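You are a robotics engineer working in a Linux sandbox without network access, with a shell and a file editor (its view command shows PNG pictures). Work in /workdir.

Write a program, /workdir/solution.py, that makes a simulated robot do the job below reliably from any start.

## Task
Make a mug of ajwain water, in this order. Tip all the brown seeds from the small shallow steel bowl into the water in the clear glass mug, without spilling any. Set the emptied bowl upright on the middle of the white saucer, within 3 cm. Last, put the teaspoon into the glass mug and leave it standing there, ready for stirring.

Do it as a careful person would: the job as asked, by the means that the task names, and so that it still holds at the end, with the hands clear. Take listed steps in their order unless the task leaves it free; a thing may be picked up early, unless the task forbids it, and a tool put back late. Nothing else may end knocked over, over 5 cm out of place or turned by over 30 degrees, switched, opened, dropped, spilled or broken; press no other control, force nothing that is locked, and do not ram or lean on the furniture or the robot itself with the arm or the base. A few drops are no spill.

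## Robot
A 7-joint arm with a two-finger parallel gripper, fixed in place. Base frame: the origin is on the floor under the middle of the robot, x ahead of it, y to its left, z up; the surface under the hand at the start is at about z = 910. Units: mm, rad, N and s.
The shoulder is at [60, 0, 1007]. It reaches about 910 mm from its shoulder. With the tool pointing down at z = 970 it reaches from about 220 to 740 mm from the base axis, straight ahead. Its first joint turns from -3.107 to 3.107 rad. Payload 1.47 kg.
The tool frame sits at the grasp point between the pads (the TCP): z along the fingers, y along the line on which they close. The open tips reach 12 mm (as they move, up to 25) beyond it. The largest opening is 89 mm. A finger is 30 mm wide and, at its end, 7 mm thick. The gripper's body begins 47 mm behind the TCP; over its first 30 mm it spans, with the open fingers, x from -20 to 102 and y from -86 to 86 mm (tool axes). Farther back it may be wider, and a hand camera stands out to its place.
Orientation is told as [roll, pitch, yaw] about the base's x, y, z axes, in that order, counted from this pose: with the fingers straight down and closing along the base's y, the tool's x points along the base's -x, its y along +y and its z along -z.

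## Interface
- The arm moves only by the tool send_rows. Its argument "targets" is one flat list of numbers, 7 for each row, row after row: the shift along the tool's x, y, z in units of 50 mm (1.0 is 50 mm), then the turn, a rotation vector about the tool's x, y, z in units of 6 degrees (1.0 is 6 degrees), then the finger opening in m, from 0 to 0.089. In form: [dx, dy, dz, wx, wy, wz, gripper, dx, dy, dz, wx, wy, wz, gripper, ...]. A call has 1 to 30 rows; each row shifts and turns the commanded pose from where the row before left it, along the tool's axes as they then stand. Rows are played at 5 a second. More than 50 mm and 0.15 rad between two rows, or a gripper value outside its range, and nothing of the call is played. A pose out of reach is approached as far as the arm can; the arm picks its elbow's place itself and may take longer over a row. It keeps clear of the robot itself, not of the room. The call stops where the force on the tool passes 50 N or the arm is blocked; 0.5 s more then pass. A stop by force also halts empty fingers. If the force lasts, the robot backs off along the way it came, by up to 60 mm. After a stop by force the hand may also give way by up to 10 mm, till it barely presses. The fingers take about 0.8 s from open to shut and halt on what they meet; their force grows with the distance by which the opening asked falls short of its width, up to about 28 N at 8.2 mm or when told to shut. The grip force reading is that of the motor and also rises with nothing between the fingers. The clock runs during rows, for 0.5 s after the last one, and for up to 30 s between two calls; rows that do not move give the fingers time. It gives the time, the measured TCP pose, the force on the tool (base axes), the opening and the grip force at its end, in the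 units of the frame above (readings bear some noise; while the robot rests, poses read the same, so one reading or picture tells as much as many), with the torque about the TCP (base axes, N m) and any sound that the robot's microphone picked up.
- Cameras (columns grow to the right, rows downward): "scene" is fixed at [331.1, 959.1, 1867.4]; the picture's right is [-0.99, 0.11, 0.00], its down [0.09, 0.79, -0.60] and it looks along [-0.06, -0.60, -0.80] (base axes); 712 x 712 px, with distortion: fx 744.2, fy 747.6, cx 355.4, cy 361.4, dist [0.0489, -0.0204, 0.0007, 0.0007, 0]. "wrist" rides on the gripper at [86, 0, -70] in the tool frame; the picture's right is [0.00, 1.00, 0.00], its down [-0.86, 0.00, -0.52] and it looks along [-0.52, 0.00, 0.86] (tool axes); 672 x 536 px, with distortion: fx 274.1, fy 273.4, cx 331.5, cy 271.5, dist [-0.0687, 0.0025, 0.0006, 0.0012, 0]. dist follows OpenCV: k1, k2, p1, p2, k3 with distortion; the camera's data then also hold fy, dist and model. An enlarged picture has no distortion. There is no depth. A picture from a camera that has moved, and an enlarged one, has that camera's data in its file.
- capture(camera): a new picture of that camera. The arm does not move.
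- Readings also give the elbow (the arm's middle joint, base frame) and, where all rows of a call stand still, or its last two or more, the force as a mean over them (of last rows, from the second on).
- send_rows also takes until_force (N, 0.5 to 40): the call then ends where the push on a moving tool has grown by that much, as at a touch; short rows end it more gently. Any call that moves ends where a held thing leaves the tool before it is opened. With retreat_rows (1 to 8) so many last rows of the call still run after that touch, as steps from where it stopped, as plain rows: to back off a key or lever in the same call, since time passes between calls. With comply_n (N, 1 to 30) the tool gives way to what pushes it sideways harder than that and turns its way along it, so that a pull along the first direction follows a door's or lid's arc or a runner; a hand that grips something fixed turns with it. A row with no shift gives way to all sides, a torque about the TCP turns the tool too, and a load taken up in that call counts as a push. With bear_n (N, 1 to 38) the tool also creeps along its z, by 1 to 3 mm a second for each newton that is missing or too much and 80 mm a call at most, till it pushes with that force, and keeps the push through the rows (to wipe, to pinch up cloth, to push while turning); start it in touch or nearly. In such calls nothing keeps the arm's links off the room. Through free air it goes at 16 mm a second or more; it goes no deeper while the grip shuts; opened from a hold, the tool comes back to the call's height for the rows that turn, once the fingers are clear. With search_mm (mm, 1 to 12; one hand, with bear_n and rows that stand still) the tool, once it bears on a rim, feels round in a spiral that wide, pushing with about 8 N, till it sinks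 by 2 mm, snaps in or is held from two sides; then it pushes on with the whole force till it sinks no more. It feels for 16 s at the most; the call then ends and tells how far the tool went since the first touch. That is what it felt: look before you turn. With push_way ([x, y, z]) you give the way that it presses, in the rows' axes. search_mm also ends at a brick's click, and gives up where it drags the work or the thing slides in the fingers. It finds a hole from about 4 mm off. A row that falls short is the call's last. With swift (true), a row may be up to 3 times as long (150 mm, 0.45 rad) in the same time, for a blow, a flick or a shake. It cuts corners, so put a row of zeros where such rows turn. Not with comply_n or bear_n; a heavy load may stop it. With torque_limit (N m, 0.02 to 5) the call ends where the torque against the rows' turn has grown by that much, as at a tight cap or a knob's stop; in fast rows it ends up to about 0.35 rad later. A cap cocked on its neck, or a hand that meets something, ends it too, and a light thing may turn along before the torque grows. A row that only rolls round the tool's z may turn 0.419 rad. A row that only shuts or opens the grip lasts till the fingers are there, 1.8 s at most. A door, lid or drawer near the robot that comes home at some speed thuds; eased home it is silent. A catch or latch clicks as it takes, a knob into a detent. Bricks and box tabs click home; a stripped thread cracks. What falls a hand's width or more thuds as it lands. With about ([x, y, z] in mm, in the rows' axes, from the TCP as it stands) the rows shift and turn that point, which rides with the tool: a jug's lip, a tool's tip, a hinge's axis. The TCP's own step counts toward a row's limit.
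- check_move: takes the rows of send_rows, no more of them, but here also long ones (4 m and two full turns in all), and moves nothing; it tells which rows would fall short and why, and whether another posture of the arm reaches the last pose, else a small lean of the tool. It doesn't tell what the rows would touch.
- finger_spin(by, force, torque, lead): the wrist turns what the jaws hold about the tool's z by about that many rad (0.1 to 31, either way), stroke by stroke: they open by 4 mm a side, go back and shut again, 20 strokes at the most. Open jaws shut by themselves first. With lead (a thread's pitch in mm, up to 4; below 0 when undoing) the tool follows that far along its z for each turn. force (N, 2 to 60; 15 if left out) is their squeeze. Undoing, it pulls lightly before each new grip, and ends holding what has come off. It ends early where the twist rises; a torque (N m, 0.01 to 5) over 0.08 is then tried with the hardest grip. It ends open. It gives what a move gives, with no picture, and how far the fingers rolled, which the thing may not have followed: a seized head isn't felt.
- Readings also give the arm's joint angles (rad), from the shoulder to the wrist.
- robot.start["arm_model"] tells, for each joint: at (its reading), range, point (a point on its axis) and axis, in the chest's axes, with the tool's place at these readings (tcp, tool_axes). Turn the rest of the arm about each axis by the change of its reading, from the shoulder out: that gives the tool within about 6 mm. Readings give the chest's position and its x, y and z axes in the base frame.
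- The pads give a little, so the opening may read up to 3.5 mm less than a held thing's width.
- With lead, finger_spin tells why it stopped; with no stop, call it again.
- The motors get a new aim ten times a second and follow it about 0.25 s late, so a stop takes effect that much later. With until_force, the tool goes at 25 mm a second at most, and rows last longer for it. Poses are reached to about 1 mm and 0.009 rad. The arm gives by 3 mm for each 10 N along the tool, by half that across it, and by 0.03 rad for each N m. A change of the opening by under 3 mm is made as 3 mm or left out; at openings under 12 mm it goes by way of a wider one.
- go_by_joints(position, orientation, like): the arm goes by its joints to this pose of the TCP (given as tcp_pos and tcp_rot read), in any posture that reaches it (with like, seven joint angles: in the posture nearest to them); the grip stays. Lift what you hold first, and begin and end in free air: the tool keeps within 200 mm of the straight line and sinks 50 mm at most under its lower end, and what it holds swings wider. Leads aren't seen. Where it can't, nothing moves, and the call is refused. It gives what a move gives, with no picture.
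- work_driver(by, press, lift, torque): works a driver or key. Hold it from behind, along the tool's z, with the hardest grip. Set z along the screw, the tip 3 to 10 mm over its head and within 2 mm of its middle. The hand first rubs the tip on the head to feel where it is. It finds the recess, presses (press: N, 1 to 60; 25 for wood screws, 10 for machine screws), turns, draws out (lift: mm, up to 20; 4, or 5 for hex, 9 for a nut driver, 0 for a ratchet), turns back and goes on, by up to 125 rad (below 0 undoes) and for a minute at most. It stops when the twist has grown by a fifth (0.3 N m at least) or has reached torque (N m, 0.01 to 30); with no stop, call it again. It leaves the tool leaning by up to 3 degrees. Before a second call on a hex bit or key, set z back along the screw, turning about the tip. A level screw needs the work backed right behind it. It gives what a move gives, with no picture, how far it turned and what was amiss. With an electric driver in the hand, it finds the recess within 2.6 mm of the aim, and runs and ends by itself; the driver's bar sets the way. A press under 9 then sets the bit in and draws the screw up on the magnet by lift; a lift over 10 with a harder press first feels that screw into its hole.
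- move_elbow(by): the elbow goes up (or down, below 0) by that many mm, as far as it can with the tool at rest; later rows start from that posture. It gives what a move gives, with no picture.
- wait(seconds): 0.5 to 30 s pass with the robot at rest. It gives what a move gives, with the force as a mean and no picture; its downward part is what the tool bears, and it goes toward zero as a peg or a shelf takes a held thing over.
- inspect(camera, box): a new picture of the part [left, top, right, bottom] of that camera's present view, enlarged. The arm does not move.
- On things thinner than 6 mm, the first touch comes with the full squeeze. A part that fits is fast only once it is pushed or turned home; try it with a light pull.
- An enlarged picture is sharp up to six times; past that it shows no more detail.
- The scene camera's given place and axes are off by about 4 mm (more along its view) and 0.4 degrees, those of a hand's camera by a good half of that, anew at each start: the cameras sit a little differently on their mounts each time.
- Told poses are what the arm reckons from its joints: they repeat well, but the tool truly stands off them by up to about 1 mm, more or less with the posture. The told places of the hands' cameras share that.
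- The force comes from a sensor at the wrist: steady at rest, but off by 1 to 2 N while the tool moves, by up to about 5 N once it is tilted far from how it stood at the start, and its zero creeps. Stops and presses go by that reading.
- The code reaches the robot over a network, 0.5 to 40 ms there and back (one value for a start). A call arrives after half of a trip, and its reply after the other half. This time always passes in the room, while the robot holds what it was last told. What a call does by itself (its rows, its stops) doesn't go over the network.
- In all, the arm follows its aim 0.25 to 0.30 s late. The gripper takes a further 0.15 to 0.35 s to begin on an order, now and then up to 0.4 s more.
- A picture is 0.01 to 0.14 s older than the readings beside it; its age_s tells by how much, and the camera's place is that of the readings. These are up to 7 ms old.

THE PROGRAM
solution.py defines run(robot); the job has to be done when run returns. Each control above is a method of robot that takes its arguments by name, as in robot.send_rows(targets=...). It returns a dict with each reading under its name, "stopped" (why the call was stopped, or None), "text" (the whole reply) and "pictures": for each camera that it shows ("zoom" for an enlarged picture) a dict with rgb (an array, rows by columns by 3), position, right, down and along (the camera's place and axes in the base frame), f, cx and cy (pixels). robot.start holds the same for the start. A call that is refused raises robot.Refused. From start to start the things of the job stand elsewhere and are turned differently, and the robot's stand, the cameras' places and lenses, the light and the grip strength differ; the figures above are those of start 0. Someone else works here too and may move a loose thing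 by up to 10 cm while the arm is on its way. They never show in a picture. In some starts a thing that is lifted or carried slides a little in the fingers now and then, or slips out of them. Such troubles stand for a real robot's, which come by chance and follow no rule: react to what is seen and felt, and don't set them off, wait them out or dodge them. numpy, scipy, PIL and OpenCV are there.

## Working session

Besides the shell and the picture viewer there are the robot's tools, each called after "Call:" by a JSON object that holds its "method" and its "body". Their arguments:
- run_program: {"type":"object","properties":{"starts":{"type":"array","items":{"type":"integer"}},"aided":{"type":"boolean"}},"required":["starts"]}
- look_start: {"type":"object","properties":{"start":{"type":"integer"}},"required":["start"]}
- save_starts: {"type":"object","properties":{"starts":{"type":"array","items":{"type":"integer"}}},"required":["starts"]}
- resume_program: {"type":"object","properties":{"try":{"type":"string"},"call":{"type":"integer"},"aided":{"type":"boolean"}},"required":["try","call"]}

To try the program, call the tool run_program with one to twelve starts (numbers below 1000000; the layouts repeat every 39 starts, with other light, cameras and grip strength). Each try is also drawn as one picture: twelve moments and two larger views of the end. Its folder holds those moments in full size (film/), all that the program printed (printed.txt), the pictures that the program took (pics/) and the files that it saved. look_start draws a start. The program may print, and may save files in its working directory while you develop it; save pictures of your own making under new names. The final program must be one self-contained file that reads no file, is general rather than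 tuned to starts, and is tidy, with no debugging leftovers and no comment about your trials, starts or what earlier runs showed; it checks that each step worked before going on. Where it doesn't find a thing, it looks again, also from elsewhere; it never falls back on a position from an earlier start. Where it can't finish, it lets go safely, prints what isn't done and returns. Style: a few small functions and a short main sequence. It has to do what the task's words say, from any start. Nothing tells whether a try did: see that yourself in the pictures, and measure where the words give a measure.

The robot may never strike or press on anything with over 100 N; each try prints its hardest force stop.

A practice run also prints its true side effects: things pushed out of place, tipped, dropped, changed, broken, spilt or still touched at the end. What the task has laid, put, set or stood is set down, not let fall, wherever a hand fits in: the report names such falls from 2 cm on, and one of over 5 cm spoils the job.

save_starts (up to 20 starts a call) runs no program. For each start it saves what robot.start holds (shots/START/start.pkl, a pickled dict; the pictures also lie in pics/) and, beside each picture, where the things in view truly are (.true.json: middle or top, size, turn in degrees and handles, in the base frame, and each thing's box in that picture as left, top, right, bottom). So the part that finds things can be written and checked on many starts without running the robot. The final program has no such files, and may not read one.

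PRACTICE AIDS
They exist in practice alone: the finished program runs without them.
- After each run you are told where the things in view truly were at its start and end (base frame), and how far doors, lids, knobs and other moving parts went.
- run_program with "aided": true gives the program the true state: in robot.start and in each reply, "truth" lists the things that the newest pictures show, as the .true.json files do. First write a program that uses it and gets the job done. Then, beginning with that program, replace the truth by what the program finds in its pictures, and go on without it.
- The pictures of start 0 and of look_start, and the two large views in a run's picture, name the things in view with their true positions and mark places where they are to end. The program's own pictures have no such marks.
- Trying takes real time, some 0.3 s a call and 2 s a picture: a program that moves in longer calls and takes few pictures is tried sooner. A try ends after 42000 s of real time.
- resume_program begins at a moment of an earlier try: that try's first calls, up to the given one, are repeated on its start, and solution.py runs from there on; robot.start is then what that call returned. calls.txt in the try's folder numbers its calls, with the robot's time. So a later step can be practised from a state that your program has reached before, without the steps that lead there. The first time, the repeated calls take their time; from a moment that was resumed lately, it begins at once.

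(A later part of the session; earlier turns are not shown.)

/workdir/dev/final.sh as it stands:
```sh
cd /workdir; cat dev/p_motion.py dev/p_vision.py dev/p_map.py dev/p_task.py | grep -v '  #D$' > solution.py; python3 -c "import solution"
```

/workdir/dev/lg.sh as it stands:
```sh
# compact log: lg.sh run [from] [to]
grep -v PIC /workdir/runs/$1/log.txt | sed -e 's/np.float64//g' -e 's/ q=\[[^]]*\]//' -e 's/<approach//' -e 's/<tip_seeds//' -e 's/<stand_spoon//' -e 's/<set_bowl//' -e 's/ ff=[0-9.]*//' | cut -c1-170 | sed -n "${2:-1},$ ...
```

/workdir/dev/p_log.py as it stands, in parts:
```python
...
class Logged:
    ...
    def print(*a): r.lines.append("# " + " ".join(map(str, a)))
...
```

```bash
cd /workdir; for s in 109 70 148; do echo == $s; grep "^#" runs/036_start$s/log.txt | sed -e 's/np.float64//g' | cut -c1-150; done; sh dev/lg.sh 036_start109 | grep -v "^#" | cut -c1-140 | head -50
```

```text
== 109
# survey bowl [(1.0, 186, -338), (0.56, 504, -672)]
# survey mug [(1.0, 510, -418), (0.55, 202, -338)]
# survey saucer [(1.1, 556, -26), (0.51, 812, -362)]
# survey spoon [(0.98, 204, -540), (0.67, 802, 14)]
# styles [10. 13. 23. 10. 13. 22.]
# plan bowl 95 tried 0 effort 9.5 total 19.4
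# confirm bowl 0.86 [ 184. -337.] 2.2
# confirm bowl 0.93 [ 184. -338.] 1.0
# held 0.73 [-1.   0.9  4.3] 0.0
# plan mug 392 tried 0 effort 8.8 total 9.7
# held 0.84 [-0.   0.9  4.3] 0.0
# confirm mug 1.17 [ 511. -419.] 1.4
# held 0.84 [-1.   0.9  4.3] 0.0
# confirm mug 0.91 [ 511. -419.] 0.0
# held 0.82 [1.  0.9 4.3] 0.0
# seeds 0.008114009
# plan saucer 11 tried 0 effort 6.3 total 6.3
# held 0.84 [-1.  -0.9  3.7] 0.0
# confirm saucer 1.1 [557. -27.] 1.4
# held 0.88 [-1.   0.9  4.3] 0.0
# confirm saucer 1.1 [557. -26.] 1.0
# confirm bowl 0.97 [553.9 -22.1] 5.0
# confirm saucer 1.1 [557. -26.] 0.0
# styles [ 34.  36.  36.  37.  66.  52. 177.  88.]
# plan spoon 0 tried 0 effort 15.9 total 49.7
# confirm spoon 1.06 [ 201.9 -539.2] 2.2
# confirm spoon 1.1 [ 201.2 -539.9] 1.0
# confirm spoon 1.12 [ 201.2 -539.9] 0.0
# plan mug 24 tried 0 effort 38.5 total 38.5
# confirm mug 1.02 [ 512. -419.] 1.0
# confirm mug 1.07 [ 512. -418.] 1.0
# plan mug 55 tried 0 effort 1.1 total 1.1
# stripe 1.0 0.5 -0.21
# The ajwain water is ready for stirring.
== 70
# survey bowl [(0.99, 186, -340), (0.67, 504, -674)]
# survey mug [(1.03, 512, -418), (0.58, 200, -342)]
# survey saucer [(1.1, 558, -28), (0.54, 518, -686)]
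# survey spoon [(1.01, 206, -542), (0.67, 804, 12)]
# styles [10. 13. 22.  9. 13. 21.]
# plan bowl 95 tried 0 effort 9.4 total 18.6
# confirm bowl 0.91 [ 184. -339.] 2.2
# confirm bowl 0.95 [ 184. -339.] 0.0
# held 0.77 [0.  0.9 4.3] 4.0
# plan mug 11 tried 0 effort 9.0 total 10.0
# held 0.79 [-0.  -0.9  3.7] 4.0
# confirm mug 1.17 [ 514. -419.] 2.2
# held 0.86 [ 1.  -0.9  1.6] 4.0
# confirm mug 1.3 [ 514. -419.] 0.0
# held 0.81 [-0.  -0.9  3.7] 4.0
# seeds 0.0044580004
# plan saucer 21 tried 0 effort 7.6 total 7.6
# held 0.9 [0.  0.9 4.3] 4.0
# confirm saucer 1.05 [558. -26.] 2.0
# held 0.9 [-0. -0.  4.] 4.0
# confirm saucer 1.08 [559. -25.] 1.4
# confirm bowl 1.04 [558.3 -25.7] 1.0
# confirm saucer 1.07 [559. -26.] 1.0
# styles [ 33.  36.  35.  37.  59.  54. 151.  94.]
# plan spoon 0 tried 0 effort 17.3 total 50.6
# confirm spoon 1.07 [ 204.7 -540.5] 2.0
# confirm spoon 1.04 [ 204.  -539.8] 1.0
# confirm spoon 1.11 [ 204.  -539.8] 0.0
# plan mug 24 tried 0 effort 37.9 total 37.9
# confirm mug 1.05 [ 512. -417.] 2.8
# confirm mug 1.18 [ 513. -416.] 1.4
# plan mug 52 tried 0 effort 1.2 total 1.2
# stripe 1.0 0.61 0.15
# The ajwain water is ready for stirring.
== 148
# survey bowl [(1.0, 186, -338), (0.58, 224, -810)]
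# survey mug [(1.01, 512, -418), (0.53, 184, -348)]
# survey saucer [(1.1, 558, -26), (0.5, 814, -360)]
# survey spoon [(0.99, 206, -542), (0.64, 804, 14)]
# styles [10. 13. 23. 10. 13. 22.]
# plan bowl 72 tried 0 effort 9.8 total 19.9
# confirm bowl 0.9 [ 184. -339.] 2.2
# confirm bowl 0.91 [ 186. -339.] 2.0
# held 0.84 [1.  0.9 4.3] 0.0
# plan mug 392 tried 0 effort 8.4 total 9.3
# held 0.81 [-0. -0.  6.] 0.0
# confirm mug 1.19 [ 511. -418.] 1.0
# held 0.84 [-1.  0.  6.] 0.0
# confirm mug 0.95 [ 511. -419.] 1.0
# held 0.81 [-0. -0.  6.] 0.0
# seeds 0.0042052213
# plan saucer 11 tried 0 effort 5.7 total 5.7
# held 0.84 [-1.  -0.9  3.7] 0.0
# confirm saucer 1.1 [556. -26.] 2.0
# held 0.8 [-1.  -0.9  3.7] 0.0
# confirm saucer 1.1 [556. -26.] 0.0
# confirm bowl 0.98 [553.4 -24.3] 3.2
# confirm saucer 1.1 [555. -26.] 1.0
# styles [ 34.  36.  36.  37.  66.  52. 177.  88.]
# plan spoon 0 tried 0 effort 15.9 total 49.7
# confirm spoon 0.95 [ 203.2 -541.9] 2.8
# confirm spoon 1.02 [ 201.8 -540.4] 2.0
# confirm spoon 1.08 [ 202.5 -541.1] 1.0
# plan mug 24 tried 0 effort 38.5 total 38.5
# confirm mug 1.05 [ 511. -420.] 1.0
# confirm mug 1.01 [ 511. -419.] 1.0
# plan mug 52 tried 0 effort 1.1 total 1.1
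# stripe 1.0 0.53 -0.03
# The ajwain water is ready for stirring.
33 travel<take_bowl t=77.6 p=[224.3, -347.7, 1061.8] F=[0.4, 0.0, -0.1] w=28.1 
36 take_bowl t=79.0 p=[237.4, -350.5, 988.2] F=[0.4, 0.3, -0.1] w=28.1 
39 take_bowl t=81.4 p=[221.3, -347.5, 946.4] F=[0.5, 0.2, 0.2] w=28.1 
40 set_grip<pick_up<take_bowl t=83.3 p=[222.6, -347.7, 947.3] F=[-0.1, 0.5, 2.7] w=7.2 
41 pick_up<take_bowl t=85.5 p=[221.9, -347.5, 1061.9] F=[0.0, 0.1, -1.0] w=7.2 
44 travel t=93.0 p=[397.0, -425.0, 1101.7] F=[0.0, 0.5, -0.1] w=7.2 
45 travel t=96.3 p=[448.3, -448.3, 1113.5] F=[0.2, 0.4, -0.6] w=7.2 
48 tip_seeds t=97.4 p=[459.7, -446.3, 1088.7] F=[0.1, 0.8, 0.0] w=7.2 
51 tip_seeds t=104.1 p=[491.9, -408.6, 1092.0] F=[-0.8, 0.5, 0.0] w=7.2 
52 tip_seeds t=106.8 p=[495.6, -390.7, 1084.6] F=[-0.5, 0.8, -0.3] w=7.2 
53 tip_seeds t=108.4 p=[495.7, -390.6, 1084.9] F=[-0.6, 0.5, 0.0] w=7.2 
54 back_along t=112.7 p=[450.3, -448.9, 1114.1] F=[-0.3, 0.0, -0.4] w=7.2 
57 travel t=118.9 p=[515.4, -15.0, 1071.7] F=[-0.7, 0.2, -0.9] w=7.2 
60 set_bowl t=120.4 p=[518.5, -15.0, 1007.3] F=[-0.1, 0.0, -0.2] w=7.2 
63 put_down t=121.7 p=[516.4, -13.4, 982.3] F=[0.1, -0.1, -0.1] w=7.2 
64 put_down t=125.0 p=[517.9, -13.8, 954.1] F=[-0.2, 0.2, 0.8] w=7.2 ['stopped in row 14: the force on the tool changed by as much as was as
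65 set_grip<release<put_down t=126.7 p=[517.9, -13.8, 954.1] F=[0.0, 0.1, 0.1] w=18.4 
66 release<put_down t=128.0 p=[502.3, -9.8, 996.4] F=[0.3, 0.0, -0.1] w=18.4 
67 set_bowl t=129.5 p=[502.1, -10.0, 1056.6] F=[-0.1, -0.2, 0.0] w=28.4 
71 travel<take_spoon t=139.2 p=[196.2, -515.2, 1053.3] F=[0.0, 0.2, 0.2] w=28.4 
72 travel<take_spoon t=140.3 p=[189.9, -525.7, 1053.1] F=[0.0, 0.4, -0.1] w=28.4 
75 take_spoon t=142.0 p=[187.0, -525.5, 973.5] F=[0.2, -0.1, 0.1] w=28.4 
78 take_spoon t=143.8 p=[186.7, -525.9, 943.7] F=[-0.3, 0.1, 0.1] w=28.4 
80 take_spoon t=145.6 p=[186.4, -526.0, 939.3] F=[-0.3, 0.3, 0.6] w=28.4 ['stopped in row 6: the force on the tool changed by as much as was
81 set_grip<pick_up<take_spoon t=147.5 p=[186.5, -526.0, 939.3] F=[-0.1, 0.3, 0.3] w=7.6 
82 pick_up<take_spoon t=149.7 p=[186.2, -525.8, 1054.3] F=[-0.4, 0.0, -0.5] w=7.6 
84 travel t=156.8 p=[464.8, -418.5, 1133.0] F=[-0.2, -0.2, -0.2] w=7.6 
85 travel t=157.8 p=[467.5, -417.3, 1134.3] F=[-0.2, 0.1, -0.2] w=7.6 
88 stand_spoon t=158.9 p=[508.8, -417.5, 1114.1] F=[-0.3, 0.4, 0.2] w=7.6 
91 stand_spoon t=159.7 p=[509.2, -416.5, 1113.8] F=[-0.2, 0.1, 0.0] w=7.6 
92 stand_spoon t=165.1 p=[508.9, -416.4, 1020.1] F=[-0.5, 0.1, -0.1] w=7.6 
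93 set_grip<release t=166.8 p=[509.0, -416.4, 1020.1] F=[-0.3, 0.1, 0.1] w=18.0 
94 release t=168.1 p=[476.2, -416.9, 1051.6] F=[0.3, 0.0, 0.1] w=18.0 
95 withdraw t=169.4 p=[476.5, -416.7, 1101.1] F=[0.1, 0.1, 0.1] w=28.1 
96 withdraw t=171.2 p=[387.7, -321.3, 1251.2] F=[-0.2, -0.2, -0.4] w=28.1 
98 travel<spoon_stands<check_spoon t=177.2 p=[511.4, -321.4, 1111.6] F=[-0.3, 0.6, 0.2] w=28.1 
100 withdraw<check_spoon t=178.5 p=[511.0, -321.2, 1160.9] F=[0.2, 0.1, -0.4] w=28.1 
101 withdraw<check_spoon t=180.2 p=[388.0, -256.9, 1252.2] F=[-0.5, 0.2, 0.1] w=28.1 
```

View /workdir/runs/036_start109/film.png

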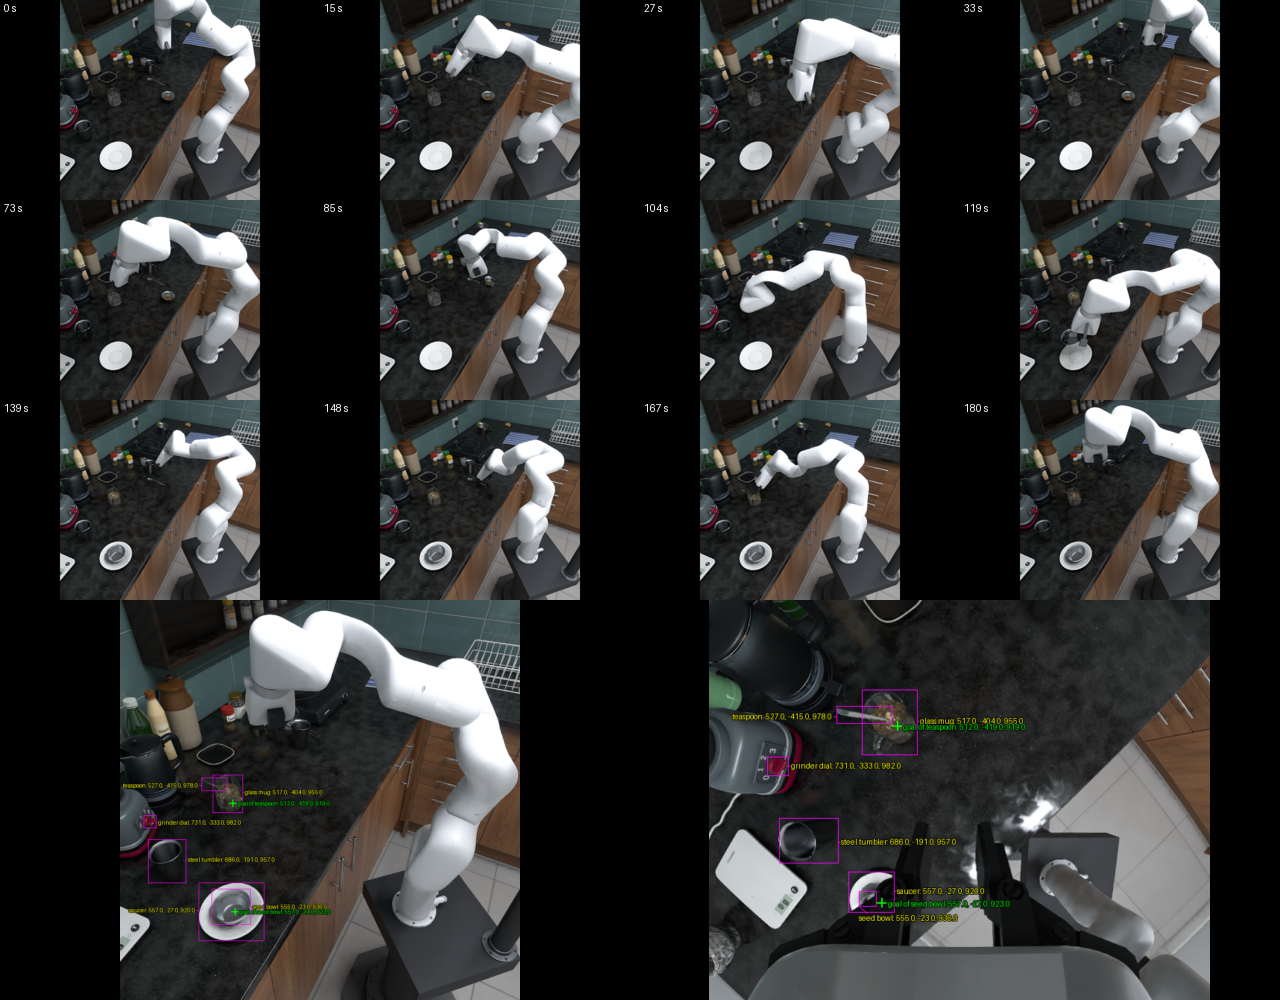

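```bash
cd /workdir; sh dev/final.sh; cp solution.py dev/final_v3.py; wc -l solution.py; awk 'length>120' solution.py; grep -n "print" solution.py
```

```text
834 solution.py
819:            print(f"Trouble while trying to {words}: {trouble}.")
832:            print("Not done:", "; ".join(words for words, _, _ in STEPS[number:]))
834:    print("The ajwain water is ready for stirring.")
```

Call:
{"method": "run_program", "body": {"starts": [32,33,34,35,36,37,38,187,98,173,204,321]}}

```text
start 32: the program ran to its end; ended at 246 s after 151 calls; force stops 0; side effects: none; picture: runs/037_start32/film.png
truly, at the start (base frame, mm): seed bowl middle [355.0, 467.0, 929.0], turned 16.0 degrees; glass mug middle [250.0, 377.0, 955.0], turned 148.0 degrees; saucer middle [-5.0, 581.0, 920.0], turned 17.0 degrees; teaspoon middle [320.0, 218.0, 918.0], turned 85.0 degrees
truly, at the end (base frame, mm): seed bowl middle [-10.0, 579.0, 936.0], turned 2.0 degrees; glass mug middle [250.0, 377.0, 955.0], turned 148.0 degrees; saucer middle [-5.0, 581.0, 920.0], turned 17.0 degrees; teaspoon middle [248.0, 367.0, 978.0], turned 3.0 degrees; glass mug top [263.0, 369.0, 919.0], turned 148.0 degrees
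truly, parts that move: kettle switch turns from 0 (shut) to 14 (open) degrees: 0 at the start, 0 to 0 on the way, 0 at the end; kettle lid turns from 0 (shut) to 82 (open) degrees: -0 at the start, -0 to -0 on the way, -0 at the end; grinder dial turns from 0 (shut) to 144 (open) degrees: 0 at the start, 0 to 0 on the way, 0 at the end; kitchen scale tare button slides from 0 (shut) to 2 (open) mm: -0 at the start, -0 to -0 on the way, -0 at the end; top drawer slides from 0 (shut) to 475 (open) mm: 0 at the start, 0 to 0 on the way, 0 at the end; right counter cupboard door turns from 0 (shut) to 108 (open) degrees: 0 at the start, 0 to 0 on the way, 0 at the end
Trouble while trying to stand the spoon in the mug: it slipped out of the fingers.
The ajwain water is ready for stirring.

start 33: the program ran to its end; ended at 163 s after 99 calls; force stops 0; side effects: none; picture: runs/037_start33/film.png
truly, at the start (base frame, mm): seed bowl middle [606.0, 496.0, 929.0], turned 1.0 degrees; glass mug middle [302.0, 366.0, 955.0], turned -42.0 degrees; saucer middle [39.0, 685.0, 920.0], turned -139.0 degrees; teaspoon middle [545.0, 323.0, 918.0], turned -3.0 degrees
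truly, at the end (base frame, mm): seed bowl middle [38.0, 685.0, 936.0], turned 45.0 degrees; glass mug middle [302.0, 366.0, 955.0], turned -42.0 degrees; saucer middle [39.0, 685.0, 920.0], turned -139.0 degrees; teaspoon middle [280.0, 387.0, 978.0], turned -45.0 degrees; glass mug top [291.0, 376.0, 919.0], turned -42.0 degrees
truly, parts that move: kettle switch turns from 0 (shut) to 14 (open) degrees: 0 at the start, 0 to 0 on the way, 0 at the end; kettle lid turns from 0 (shut) to 82 (open) degrees: -0 at the start, -0 to -0 on the way, -0 at the end; kitchen scale tare button slides from 0 (shut) to 2 (open) mm: -0 at the start, -0 to -0 on the way, -0 at the end; grinder dial turns from 0 (shut) to 144 (open) degrees: 0 at the start, 0 to 0 on the way, 0 at the end; top drawer slides from 0 (shut) to 475 (open) mm: 0 at the start, 0 to 0 on the way, 0 at the end
The ajwain water is ready for stirring.

start 34: the program ran to its end; ended at 169 s after 102 calls; force stops 0; side effects: none; picture: runs/037_start34/film.png
truly, at the start (base frame, mm): seed bowl middle [392.0, 150.0, 929.0], turned 113.0 degrees; glass mug middle [293.0, 449.0, 955.0], turned 91.0 degrees; saucer middle [95.0, 600.0, 920.0], turned 134.0 degrees; teaspoon middle [684.0, 43.0, 918.0], turned -119.0 degrees; glass mug top [293.0, 434.0, 919.0], turned 91.0 degrees
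truly, at the end (base frame, mm): seed bowl middle [96.0, 598.0, 936.0], turned 36.0 degrees; glass mug middle [293.0, 449.0, 955.0], turned 91.0 degrees; saucer middle [95.0, 600.0, 920.0], turned 134.0 degrees; teaspoon middle [279.0, 434.0, 978.0], turned 3.0 degrees; glass mug top [293.0, 434.0, 919.0], turned 91.0 degrees; steel tumbler middle [261.0, 686.0, 957.0], turned -45.0 degrees
truly, parts that move: right counter cupboard door turns from 0 (shut) to 108 (open) degrees: 0 at the start, 0 to 0 on the way, 0 at the end; grinder dial turns from 0 (shut) to 144 (open) degrees: 0 at the start, 0 to 0 on the way, 0 at the end; kettle switch turns from 0 (shut) to 14 (open) degrees: 0 at the start, 0 to 0 on the way, 0 at the end; kettle lid turns from 0 (shut) to 82 (open) degrees: -0 at the start, -0 to -0 on the way, -0 at the end; kitchen scale tare button slides from 0 (shut) to 2 (open) mm: -0 at the start, -0 to -0 on the way, -0 at the end; top drawer slides from 0 (shut) to 475 (open) mm: 0 at the start, 0 to 0 on the way, 0 at the end; induction plate heat dial turns from 210 (shut) to 0 (open) degrees: 210 at the start, 210 to 210 on the way, 210 at the end
The ajwain water is ready for stirring.

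start 35: the program ran to its end; ended at 168 s after 104 calls; force stops 0; side effects: none; picture: runs/037_start35/film.png
truly, at the start (base frame, mm): seed bowl middle [268.0, 421.0, 929.0], turned 46.0 degrees; glass mug middle [370.0, 352.0, 955.0], turned 27.0 degrees; saucer middle [104.0, 572.0, 920.0], turned 162.0 degrees; teaspoon middle [584.0, 375.0, 918.0], turned -61.0 degrees; glass mug top [356.0, 345.0, 919.0], turned 27.0 degrees
truly, at the end (base frame, mm): seed bowl middle [103.0, 572.0, 936.0], turned 16.0 degrees; glass mug middle [370.0, 352.0, 955.0], turned 27.0 degrees; saucer middle [104.0, 572.0, 920.0], turned 162.0 degrees; teaspoon middle [346.0, 356.0, 978.0], turned -44.0 degrees; glass mug top [356.0, 345.0, 919.0], turned 27.0 degrees
truly, parts that move: kettle switch turns from 0 (shut) to 14 (open) degrees: 0 at the start, 0 to 0 on the way, 0 at the end; grinder dial turns from 0 (shut) to 144 (open) degrees: 0 at the start, 0 to 0 on the way, 0 at the end; kitchen scale tare button slides from 0 (shut) to 2 (open) mm: -0 at the start, -0 to -0 on the way, -0 at the end; kettle lid turns from 0 (shut) to 82 (open) degrees: -0 at the start, -0 to -0 on the way, -0 at the end
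Trouble while trying to stand the spoon in the mug: the arm fell short of its aim.
The ajwain water is ready for stirring.

start 36: the program ran to its end; ended at 163 s after 99 calls; force stops 0; side effects: none; picture: runs/037_start36/film.png
truly, at the start (base frame, mm): seed bowl middle [328.0, 318.0, 929.0], turned 165.0 degrees; glass mug middle [504.0, 442.0, 955.0], turned 23.0 degrees; saucer middle [51.0, 559.0, 920.0], turned -15.0 degrees; teaspoon middle [467.0, 114.0, 918.0], turned -50.0 degrees
truly, at the end (base frame, mm): seed bowl middle [53.0, 560.0, 936.0], turned -122.0 degrees; glass mug middle [504.0, 442.0, 955.0], turned 23.0 degrees; saucer middle [51.0, 559.0, 920.0], turned -15.0 degrees; teaspoon middle [481.0, 448.0, 978.0], turned -60.0 degrees; glass mug top [491.0, 436.0, 919.0], turned 23.0 degrees
truly, parts that move: kettle switch turns from 0 (shut) to 14 (open) degrees: 0 at the start, 0 to 0 on the way, 0 at the end; grinder dial turns from 0 (shut) to 144 (open) degrees: 0 at the start, 0 to 0 on the way, 0 at the end; kitchen scale tare button slides from 0 (shut) to 2 (open) mm: -0 at the start, -0 to -0 on the way, -0 at the end; kettle lid turns from 0 (shut) to 82 (open) degrees: -0 at the start, -0 to -0 on the way, -0 at the end
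The ajwain water is ready for stirring.

start 37: the program ran to its end; ended at 170 s after 100 calls; force stops 0; side effects: none; picture: runs/037_start37/film.png
truly, at the start (base frame, mm): seed bowl middle [451.0, 361.0, 929.0], turned 32.0 degrees; glass mug middle [440.0, 591.0, 955.0], turned -19.0 degrees; saucer middle [249.0, 540.0, 920.0], turned -54.0 degrees; teaspoon middle [660.0, 96.0, 918.0], turned -12.0 degrees; glass mug top [425.0, 596.0, 919.0], turned -19.0 degrees
truly, at the end (base frame, mm): seed bowl middle [248.0, 539.0, 936.0], turned -34.0 degrees; glass mug middle [440.0, 591.0, 955.0], turned -19.0 degrees; saucer middle [249.0, 540.0, 920.0], turned -54.0 degrees; teaspoon middle [423.0, 610.0, 978.0], turned -90.0 degrees; steel tumbler middle [226.0, 721.0, 957.0], turned -45.0 degrees; grinder jar lid middle [397.0, 847.0, 1172.0], turned 160.0 degrees; grinder dial middle [368.0, 766.0, 982.0], turned to 0.0 degrees (shut 0.0, open 144.0); grinder jar middle [375.0, 855.0, 1109.0], turned 160.0 degrees
truly, parts that move: kettle switch turns from 0 (shut) to 14 (open) degrees: 0 at the start, 0 to 0 on the way, 0 at the end; grinder dial turns from 0 (shut) to 144 (open) degrees: 0 at the start, 0 to 0 on the way, 0 at the end; kettle lid turns from 0 (shut) to 82 (open) degrees: -0 at the start, -0 to -0 on the way, -0 at the end; kitchen scale tare button slides from 0 (shut) to 2 (open) mm: -0 at the start, -0 to -0 on the way, -0 at the end; induction plate heat dial turns from 210 (shut) to 0 (open) degrees: 210 at the start, 210 to 210 on the way, 210 at the end
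The ajwain water is ready for stirring.

start 38: the program ran to its end; ended at 169 s after 100 calls; force stops 0; side effects: none; picture: runs/037_start38/film.png
truly, at the start (base frame, mm): seed bowl middle [634.0, 92.0, 929.0], turned 36.0 degrees; glass mug middle [414.0, -14.0, 955.0], turned -55.0 degrees; saucer middle [372.0, 411.0, 920.0], turned 97.0 degrees; teaspoon middle [367.0, -289.0, 918.0], turned -31.0 degrees; glass mug top [405.0, -2.0, 919.0], turned -55.0 degrees
truly, at the end (base frame, mm): seed bowl middle [375.0, 409.0, 936.0], turned 154.0 degrees; glass mug middle [414.0, -14.0, 955.0], turned -55.0 degrees; saucer middle [372.0, 411.0, 920.0], turned 97.0 degrees; teaspoon middle [412.0, 11.0, 978.0], turned -118.0 degrees; glass mug top [405.0, -2.0, 919.0], turned -55.0 degrees
truly, parts that move: grinder dial turns from 0 (shut) to 144 (open) degrees: 0 at the start, 0 to 0 on the way, 0 at the end; kitchen scale tare button slides from 0 (shut) to 2 (open) mm: -0 at the start, -0 to -0 on the way, -0 at the end; kettle switch turns from 0 (shut) to 14 (open) degrees: 0 at the start, 0 to 0 on the way, 0 at the end; kettle lid turns from 0 (shut) to 82 (open) degrees: -0 at the start, -0 to -0 on the way, -0 at the end
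The ajwain water is ready for stirring.

start 187: the program ran to its end; ended at 181 s after 101 calls; force stops 0; side effects: none; picture: runs/037_start187/film.png
truly, at the start (base frame, mm): seed bowl middle [185.0, -338.0, 929.0], turned -167.0 degrees; glass mug middle [517.0, -404.0, 955.0], turned 70.0 degrees; saucer middle [557.0, -27.0, 920.0], turned 146.0 degrees; teaspoon middle [202.0, -540.0, 918.0], turned -45.0 degrees; glass mug top [512.0, -419.0, 919.0], turned 70.0 degrees
truly, at the end (base frame, mm): seed bowl middle [555.0, -25.0, 936.0], turned -17.0 degrees; glass mug middle [517.0, -404.0, 955.0], turned 70.0 degrees; saucer middle [557.0, -27.0, 920.0], turned 146.0 degrees; teaspoon middle [521.0, -430.0, 978.0], turned 125.0 degrees; glass mug top [512.0, -419.0, 919.0], turned 70.0 degrees
truly, parts that move: grinder dial turns from 0 (shut) to 144 (open) degrees: 0 at the start, 0 to 0 on the way, 0 at the end; kitchen scale tare button slides from 0 (shut) to 2 (open) mm: -0 at the start, -0 to -0 on the way, -0 at the end; kettle switch turns from 0 (shut) to 14 (open) degrees: 0 at the start, 0 to 0 on the way, 0 at the end; kettle lid turns from 0 (shut) to 82 (open) degrees: -0 at the start, -0 to -0 on the way, -0 at the end
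The ajwain water is ready for stirring.

start 98: the program ran to its end; ended at 173 s after 100 calls; force stops 0; side effects: none; picture: runs/037_start98/film.png
truly, at the start (base frame, mm): seed bowl middle [661.0, 31.0, 929.0], turned -132.0 degrees; glass mug middle [701.0, -105.0, 955.0], turned -147.0 degrees; saucer middle [396.0, 359.0, 920.0], turned -49.0 degrees; teaspoon middle [369.0, -46.0, 918.0], turned -141.0 degrees; glass mug top [714.0, -97.0, 919.0], turned -147.0 degrees; steel tumbler middle [625.0, -330.0, 957.0], turned -90.0 degrees
truly, at the end (base frame, mm): seed bowl middle [395.0, 359.0, 936.0], turned -115.0 degrees; glass mug middle [701.0, -105.0, 955.0], turned -147.0 degrees; saucer middle [396.0, 359.0, 920.0], turned -49.0 degrees; teaspoon middle [728.0, -91.0, 978.0], turned -164.0 degrees; glass mug top [714.0, -97.0, 919.0], turned -147.0 degrees; steel tumbler middle [625.0, -330.0, 957.0], turned -90.0 degrees
truly, parts that move: grinder dial turns from 0 (shut) to 144 (open) degrees: 0 at the start, 0 to 0 on the way, 0 at the end; kitchen scale tare button slides from 0 (shut) to 2 (open) mm: -0 at the start, -0 to -0 on the way, -0 at the end; kettle switch turns from 0 (shut) to 14 (open) degrees: 0 at the start, 0 to 0 on the way, 0 at the end; kettle lid turns from 0 (shut) to 82 (open) degrees: -0 at the start, -0 to -0 on the way, -0 at the end; top drawer slides from 0 (shut) to 475 (open) mm: 0 at the start, 0 to 0 on the way, 0 at the end
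The ajwain water is ready for stirring.

start 173: the program ran to its end; ended at 175 s after 99 calls; force stops 0; side effects: none; picture: runs/037_start173/film.png
truly, at the start (base frame, mm): seed bowl middle [457.0, -55.0, 929.0], turned 94.0 degrees; glass mug middle [718.0, -77.0, 955.0], turned 75.0 degrees; saucer middle [377.0, 166.0, 920.0], turned 133.0 degrees; teaspoon middle [571.0, -180.0, 918.0], turned 41.0 degrees; glass mug top [714.0, -91.0, 919.0], turned 75.0 degrees; steel tumbler middle [625.0, -330.0, 957.0], turned -90.0 degrees
truly, at the end (base frame, mm): seed bowl middle [380.0, 169.0, 936.0], turned -145.0 degrees; glass mug middle [718.0, -77.0, 955.0], turned 75.0 degrees; saucer middle [377.0, 166.0, 920.0], turned 133.0 degrees; teaspoon middle [729.0, -93.0, 978.0], turned 164.0 degrees; glass mug top [714.0, -91.0, 919.0], turned 75.0 degrees; steel tumbler middle [625.0, -330.0, 957.0], turned -90.0 degrees
truly, parts that move: grinder dial turns from 0 (shut) to 144 (open) degrees: 0 at the start, 0 to 0 on the way, 0 at the end; kettle switch turns from 0 (shut) to 14 (open) degrees: 0 at the start, 0 to 0 on the way, 0 at the end; kettle lid turns from 0 (shut) to 82 (open) degrees: -0 at the start, -0 to -0 on the way, -0 at the end; kitchen scale tare button slides from 0 (shut) to 2 (open) mm: -0 at the start, -0 to -0 on the way, -0 at the end; narrow unit drawer slides from 0 (shut) to 475 (open) mm: 0 at the start, 0 to 0 on the way, 0 at the end
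The ajwain water is ready for stirring.

start 204: the program ran to its end; ended at 162 s after 99 calls; force stops 0; side effects: none; picture: runs/037_start204/film.png
truly, at the start (base frame, mm): seed bowl middle [356.0, 202.0, 929.0], turned 13.0 degrees; glass mug middle [516.0, 434.0, 955.0], turned -61.0 degrees; saucer middle [69.0, 535.0, 920.0], turned -112.0 degrees; teaspoon middle [614.0, 268.0, 918.0], turned -34.0 degrees; glass mug top [509.0, 447.0, 919.0], turned -61.0 degrees
truly, at the end (base frame, mm): seed bowl middle [72.0, 535.0, 936.0], turned 79.0 degrees; glass mug middle [516.0, 434.0, 955.0], turned -61.0 degrees; saucer middle [69.0, 535.0, 920.0], turned -112.0 degrees; teaspoon middle [509.0, 462.0, 978.0], turned -89.0 degrees; glass mug top [509.0, 447.0, 919.0], turned -61.0 degrees
truly, parts that move: kettle switch turns from 0 (shut) to 14 (open) degrees: 0 at the start, 0 to 0 on the way, 0 at the end; kettle lid turns from 0 (shut) to 82 (open) degrees: -0 at the start, -0 to -0 on the way, -0 at the end; grinder dial turns from 0 (shut) to 144 (open) degrees: 0 at the start, 0 to 0 on the way, 0 at the end; grinder rotor turns from 0 (shut) to 360 (open) degrees: 0 at the start, 0 to 0 on the way, 0 at the end; kitchen scale tare button slides from 0 (shut) to 2 (open) mm: -0 at the start, -0 to -0 on the way, -0 at the end
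The ajwain water is ready for stirring.

start 321: the program ran to its end; ended at 170 s after 99 calls; force stops 0; side effects: none; picture: runs/037_start321/film.png
truly, at the start (base frame, mm): seed bowl middle [356.0, 202.0, 929.0], turned 13.0 degrees; glass mug middle [516.0, 434.0, 955.0], turned -61.0 degrees; saucer middle [69.0, 535.0, 920.0], turned -112.0 degrees; teaspoon middle [614.0, 268.0, 918.0], turned -34.0 degrees; glass mug top [509.0, 447.0, 919.0], turned -61.0 degrees
truly, at the end (base frame, mm): seed bowl middle [68.0, 531.0, 936.0], turned 12.0 degrees; glass mug middle [516.0, 434.0, 955.0], turned -61.0 degrees; saucer middle [69.0, 535.0, 920.0], turned -112.0 degrees; teaspoon middle [506.0, 462.0, 978.0], turned -89.0 degrees; glass mug top [509.0, 447.0, 919.0], turned -61.0 degrees
truly, parts that move: kettle switch turns from 0 (shut) to 14 (open) degrees: 0 at the start, 0 to 0 on the way, 0 at the end; kettle lid turns from 0 (shut) to 82 (open) degrees: -0 at the start, -0 to -0 on the way, -0 at the end; grinder dial turns from 0 (shut) to 144 (open) degrees: 0 at the start, 0 to 0 on the way, 0 at the end; kitchen scale tare button slides from 0 (shut) to 2 (open) mm: -0 at the start, -0 to -0 on the way, -0 at the end
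The ajwain water is ready for stirring.
```

```bash
cd /workdir; python3 - <<'E'
from PIL import Image, ImageDraw
S = [32, 33, 34, 35, 36, 37, 38, 187, 98, 173, 204, 321]
m = Image.new("RGB", (4*420, 3*400))
for i, s in enumerate(S):
    im = Image.open(f"runs/037_start{s}/film.png").crop((720, 600, 1200, 1000)).resize((420, 400))
    ImageDraw.Draw(im).text((4, 4), str(s), fill="red")
    m.paste(im, (i % 4 * 420, i // 4 * 400))
m.save("/tmp/m.png")
E
tail -22 runs/037_start35/calls.txt; ls runs/037_start35/pics | tail -5
```

```text
83 141.9 s send_rows
84 142.4 s check_move
85 143.8 s send_rows
86 144.7 s send_rows
87 145.2 s check_move
88 149.1 s send_rows
89 149.1 s capture
90 149.2 s check_move
91 150.3 s send_rows
92 150.3 s capture
93 150.4 s check_move
94 151.1 s send_rows
95 156.4 s send_rows
96 158.4 s send_rows
97 159.7 s send_rows
98 161.2 s send_rows
99 162.7 s send_rows
100 163.2 s check_move
101 166.0 s send_rows
102 166.0 s capture
103 167.3 s send_rows
104 168.5 s send_rows
106_wrist.png
110_wrist.json
110_wrist.png
121_wrist.json
121_wrist.png
```

View /tmp/m.png

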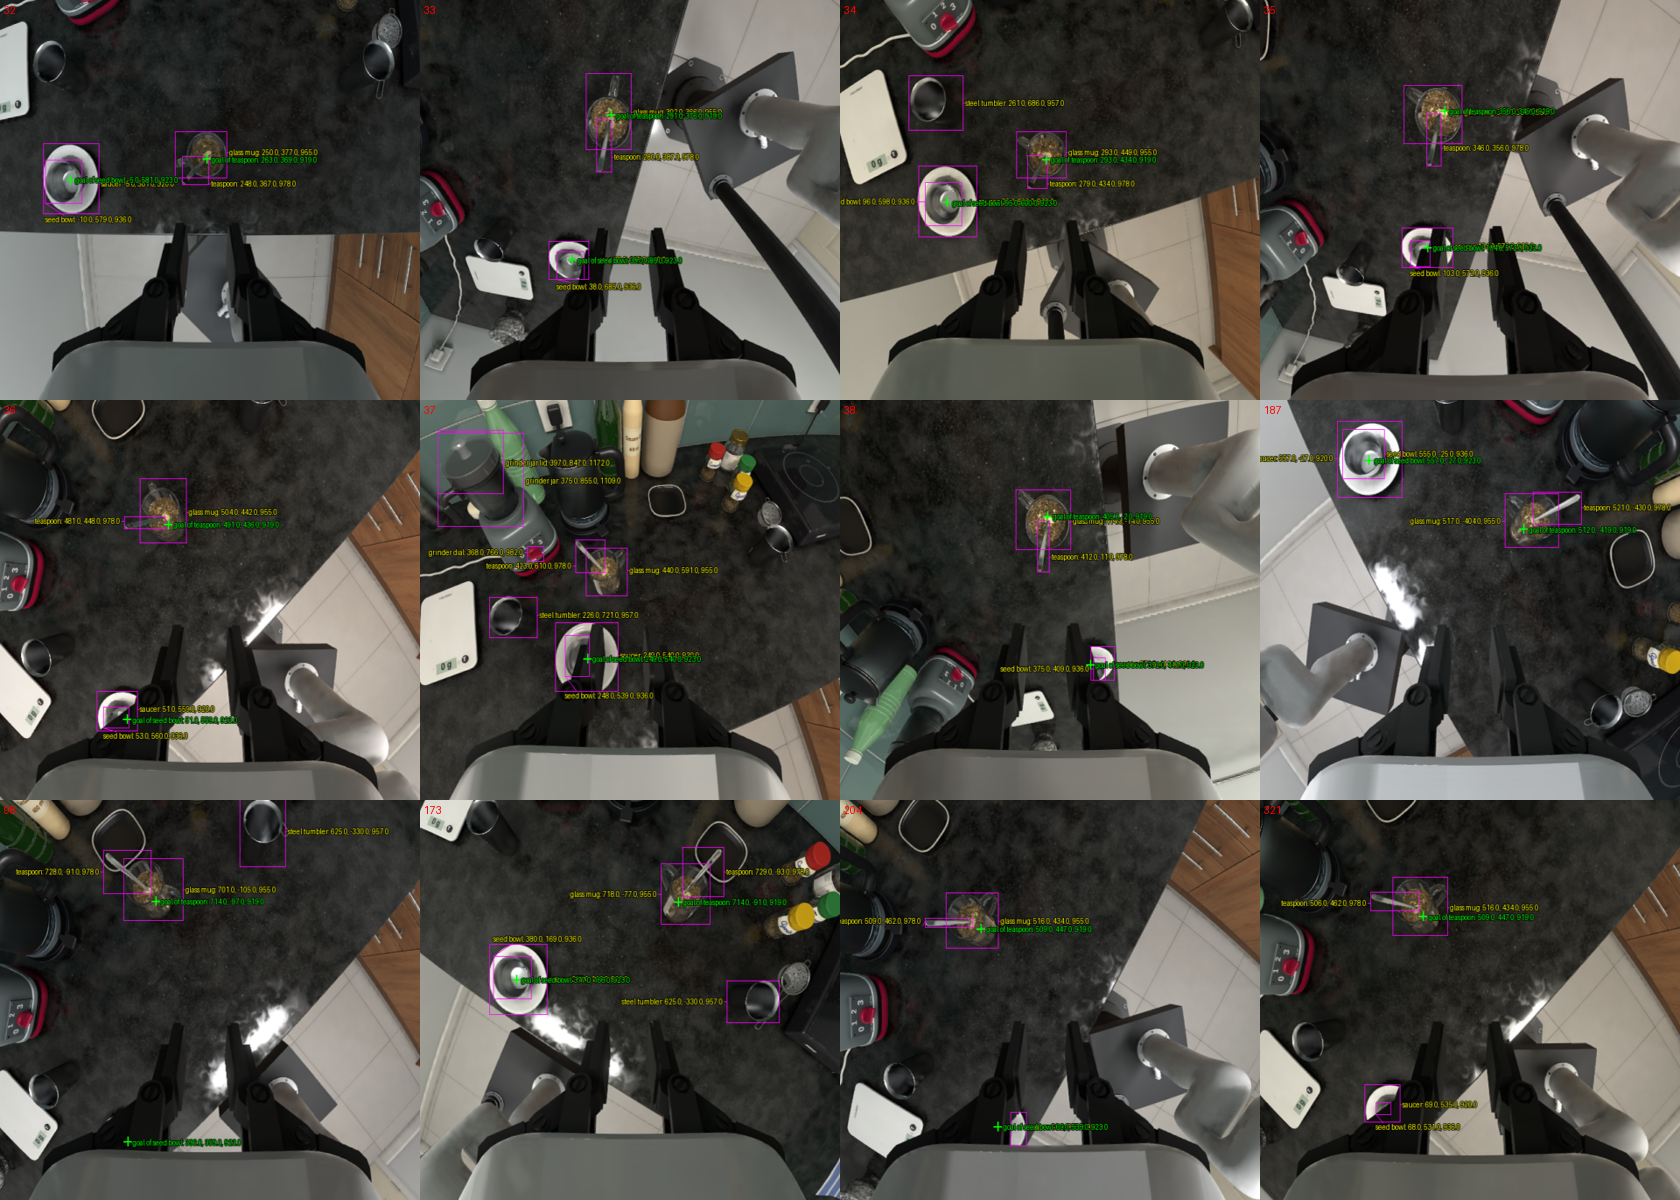

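View /workdir/runs/037_start35/film.png

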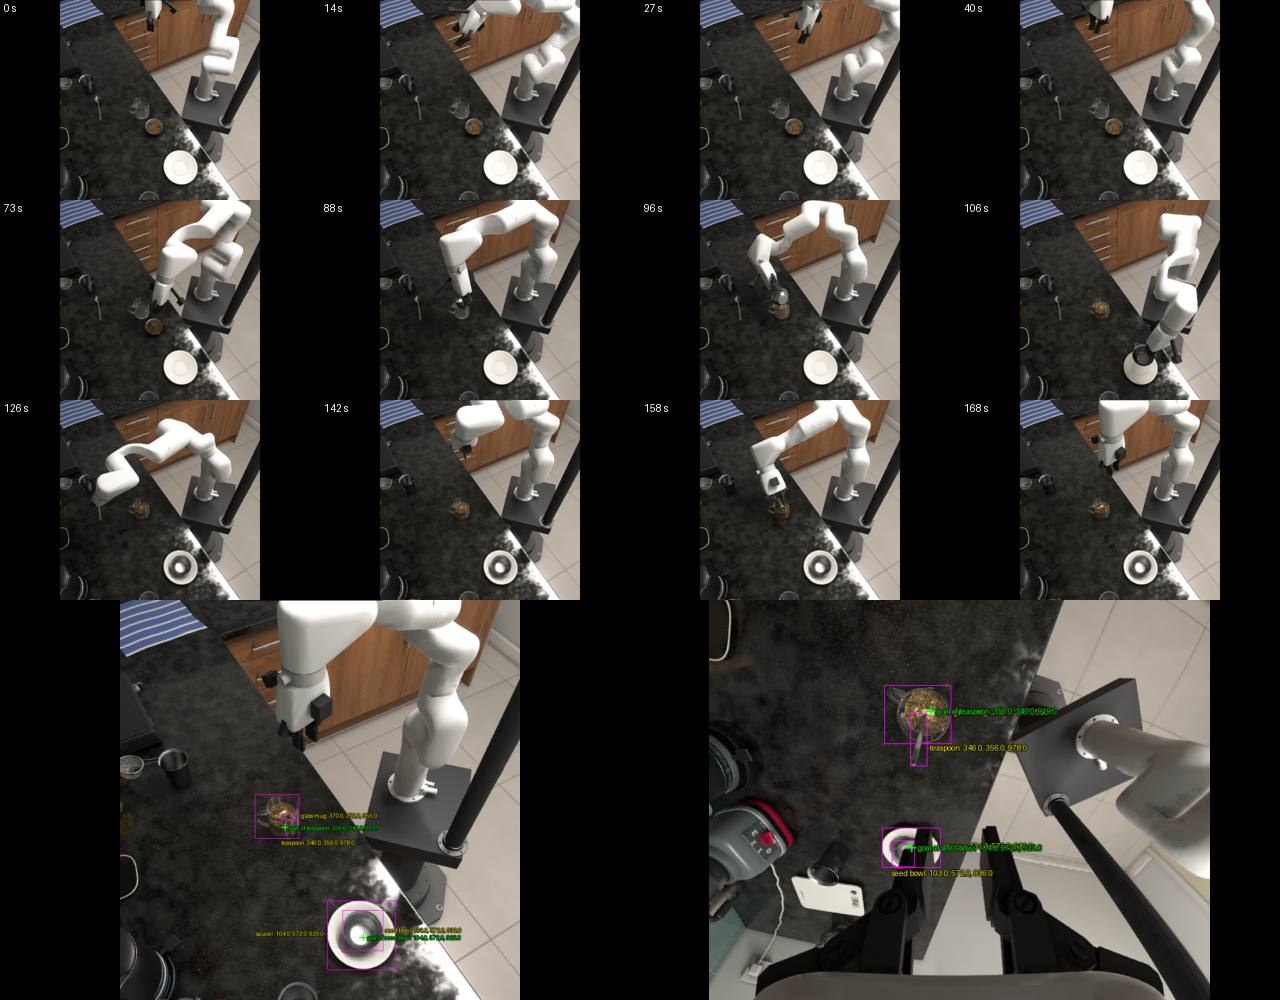

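View /workdir/runs/037_start32/film.png

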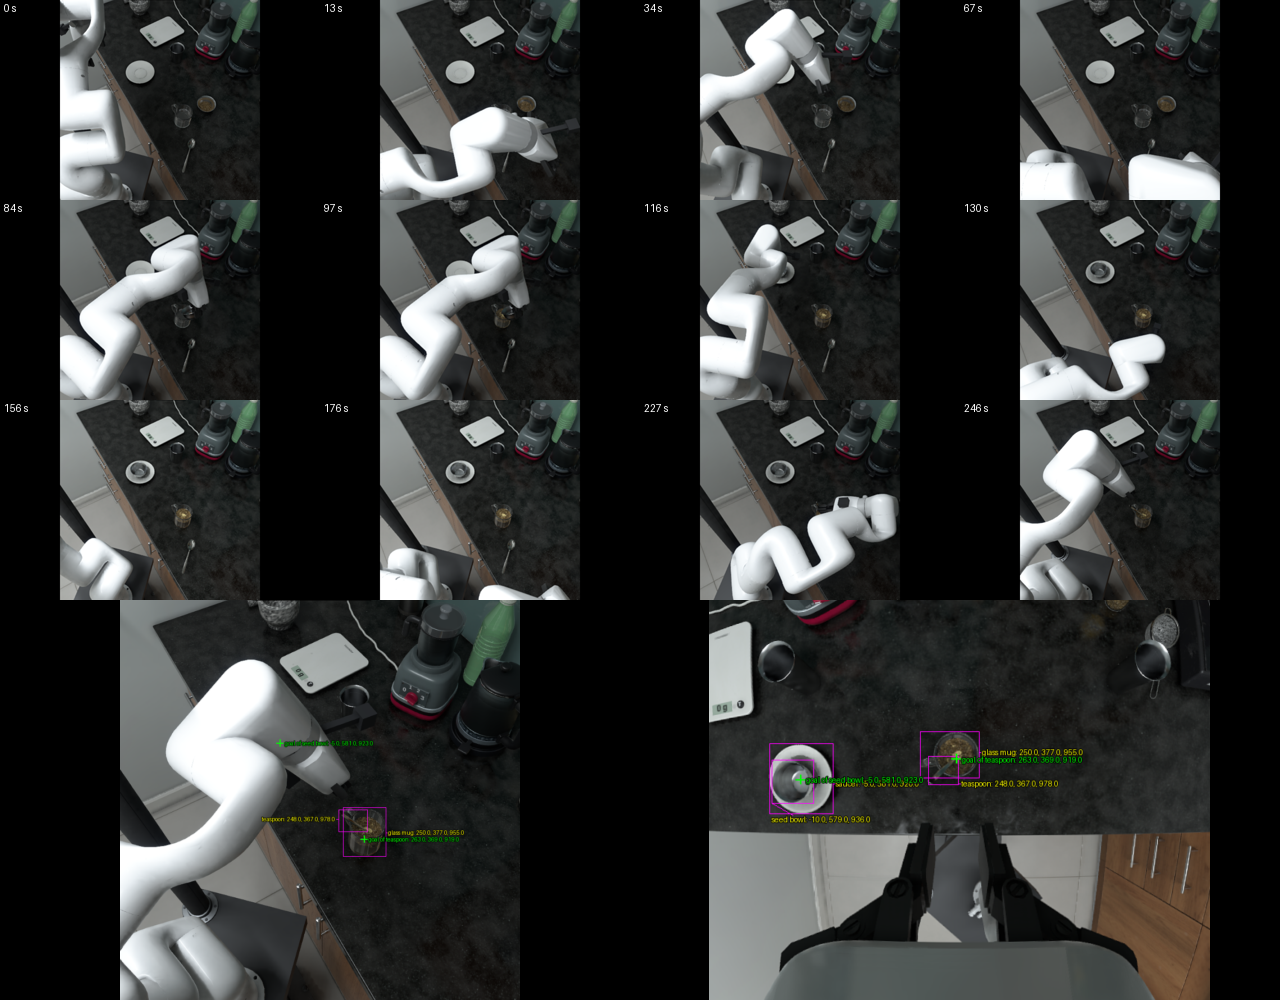

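```bash
cd /workdir; sed -n 68,86p runs/037_start35/calls.txt; cat > solution.py <<'E'
def run(robot):
    print(robot.start["text"])
E
```

```text
68 116.0 s capture
69 119.2 s check_move
70 125.7 s send_rows
71 128.3 s send_rows
72 128.3 s capture
73 128.3 s check_move
74 130.0 s send_rows
75 130.1 s capture
76 130.1 s check_move
77 131.8 s send_rows
78 131.8 s capture
79 133.6 s send_rows
80 135.3 s send_rows
81 137.5 s send_rows
82 138.4 s send_rows
83 141.9 s send_rows
84 142.4 s check_move
85 143.8 s send_rows
86 144.7 s send_rows
```

Call:
{"method": "resume_program", "body": {"try": "037_start35", "call": 81}}

```text
start 35: the program ran to its end; ended at 137 s after 0 calls; force stops 0; side effects: teaspoon is still touched; picture: runs/038_start35/film.png
truly, at the start (base frame, mm): seed bowl middle [268.0, 421.0, 929.0], turned 46.0 degrees; glass mug middle [370.0, 352.0, 955.0], turned 27.0 degrees; saucer middle [104.0, 572.0, 920.0], turned 162.0 degrees; teaspoon middle [584.0, 375.0, 918.0], turned -61.0 degrees; glass mug top [356.0, 345.0, 919.0], turned 27.0 degrees
truly, at the end (base frame, mm): seed bowl middle [103.0, 572.0, 936.0], turned 16.0 degrees; glass mug middle [370.0, 352.0, 955.0], turned 27.0 degrees; saucer middle [104.0, 572.0, 920.0], turned 162.0 degrees; teaspoon middle [582.0, 373.0, 1017.0], turned -59.0 degrees; glass mug top [356.0, 345.0, 919.0], turned 27.0 degrees; steel tumbler middle [675.0, 280.0, 957.0], turned -45.0 degrees; jar lid middle [805.0, 412.0, 995.0], turned -57.0 degrees; ajwain jar middle [805.0, 412.0, 955.0], turned -57.0 degrees; black dish middle [701.0, 598.0, 917.0], turned -54.0 degrees; tea strainer middle [781.0, 258.0, 934.0], turned 43.0 degrees; fennel jar middle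 [887.0, 421.0, 955.0], turned -39.0 degrees; kettle switch middle [489.0, 704.0, 948.0], turned to 0.0 degrees (shut 0.0, open 14.0); coriander jar middle [880.0, 520.0, 955.0], turned -50.0 degrees; kettle middle [547.0, 770.0, 1014.0], turned -53.0 degrees; pickle crock middle [824.0, 694.0, 1026.0], turned -45.0 degrees; oil bottle middle [749.0, 758.0, 1034.0], turned -45.0 degrees
truly, parts that move: kettle switch turns from 0 (shut) to 14 (open) degrees: 0 at the start, 0 to 0 on the way, 0 at the end; grinder dial turns from 0 (shut) to 144 (open) degrees: 0 at the start, 0 to 0 on the way, 0 at the end; kettle lid turns from 0 (shut) to 82 (open) degrees: -0 at the start, -0 to -0 on the way, -0 at the end
time_s: 137.5
tcp_pos: [573.0, 387.6, 1039.4]
tcp_rot: [0.005, 0.524, 2.086]
contact_force: [0.1, 0.1, -1.1]
moment: [-0.1, 0.0, 0.0]
width: 7.2
finger_force: 27.6
joint angles: [0.871, 1.037, -0.124, 0.323, -0.419, 1.918, 1.738]
elbow: [244.9, 209.0, 1112.1]
out of reach, approached as far as the arm can: row 8 (row 8: the arm is stretched; short by 15.0 mm and 0.0 rad)
joints allow a turn about the tool's z of: [1.396, -4.887]
chest position: [-0.0, -0.1, 1007.1]
chest axes: [[1.0, 0.0, 0.0], [0.0, 1.0, 0.0], [0.0, 0.0, 1.0]]
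```

```bash
cd /workdir; cp dev/final_v3.py solution.py
```

```text
(no output)
```

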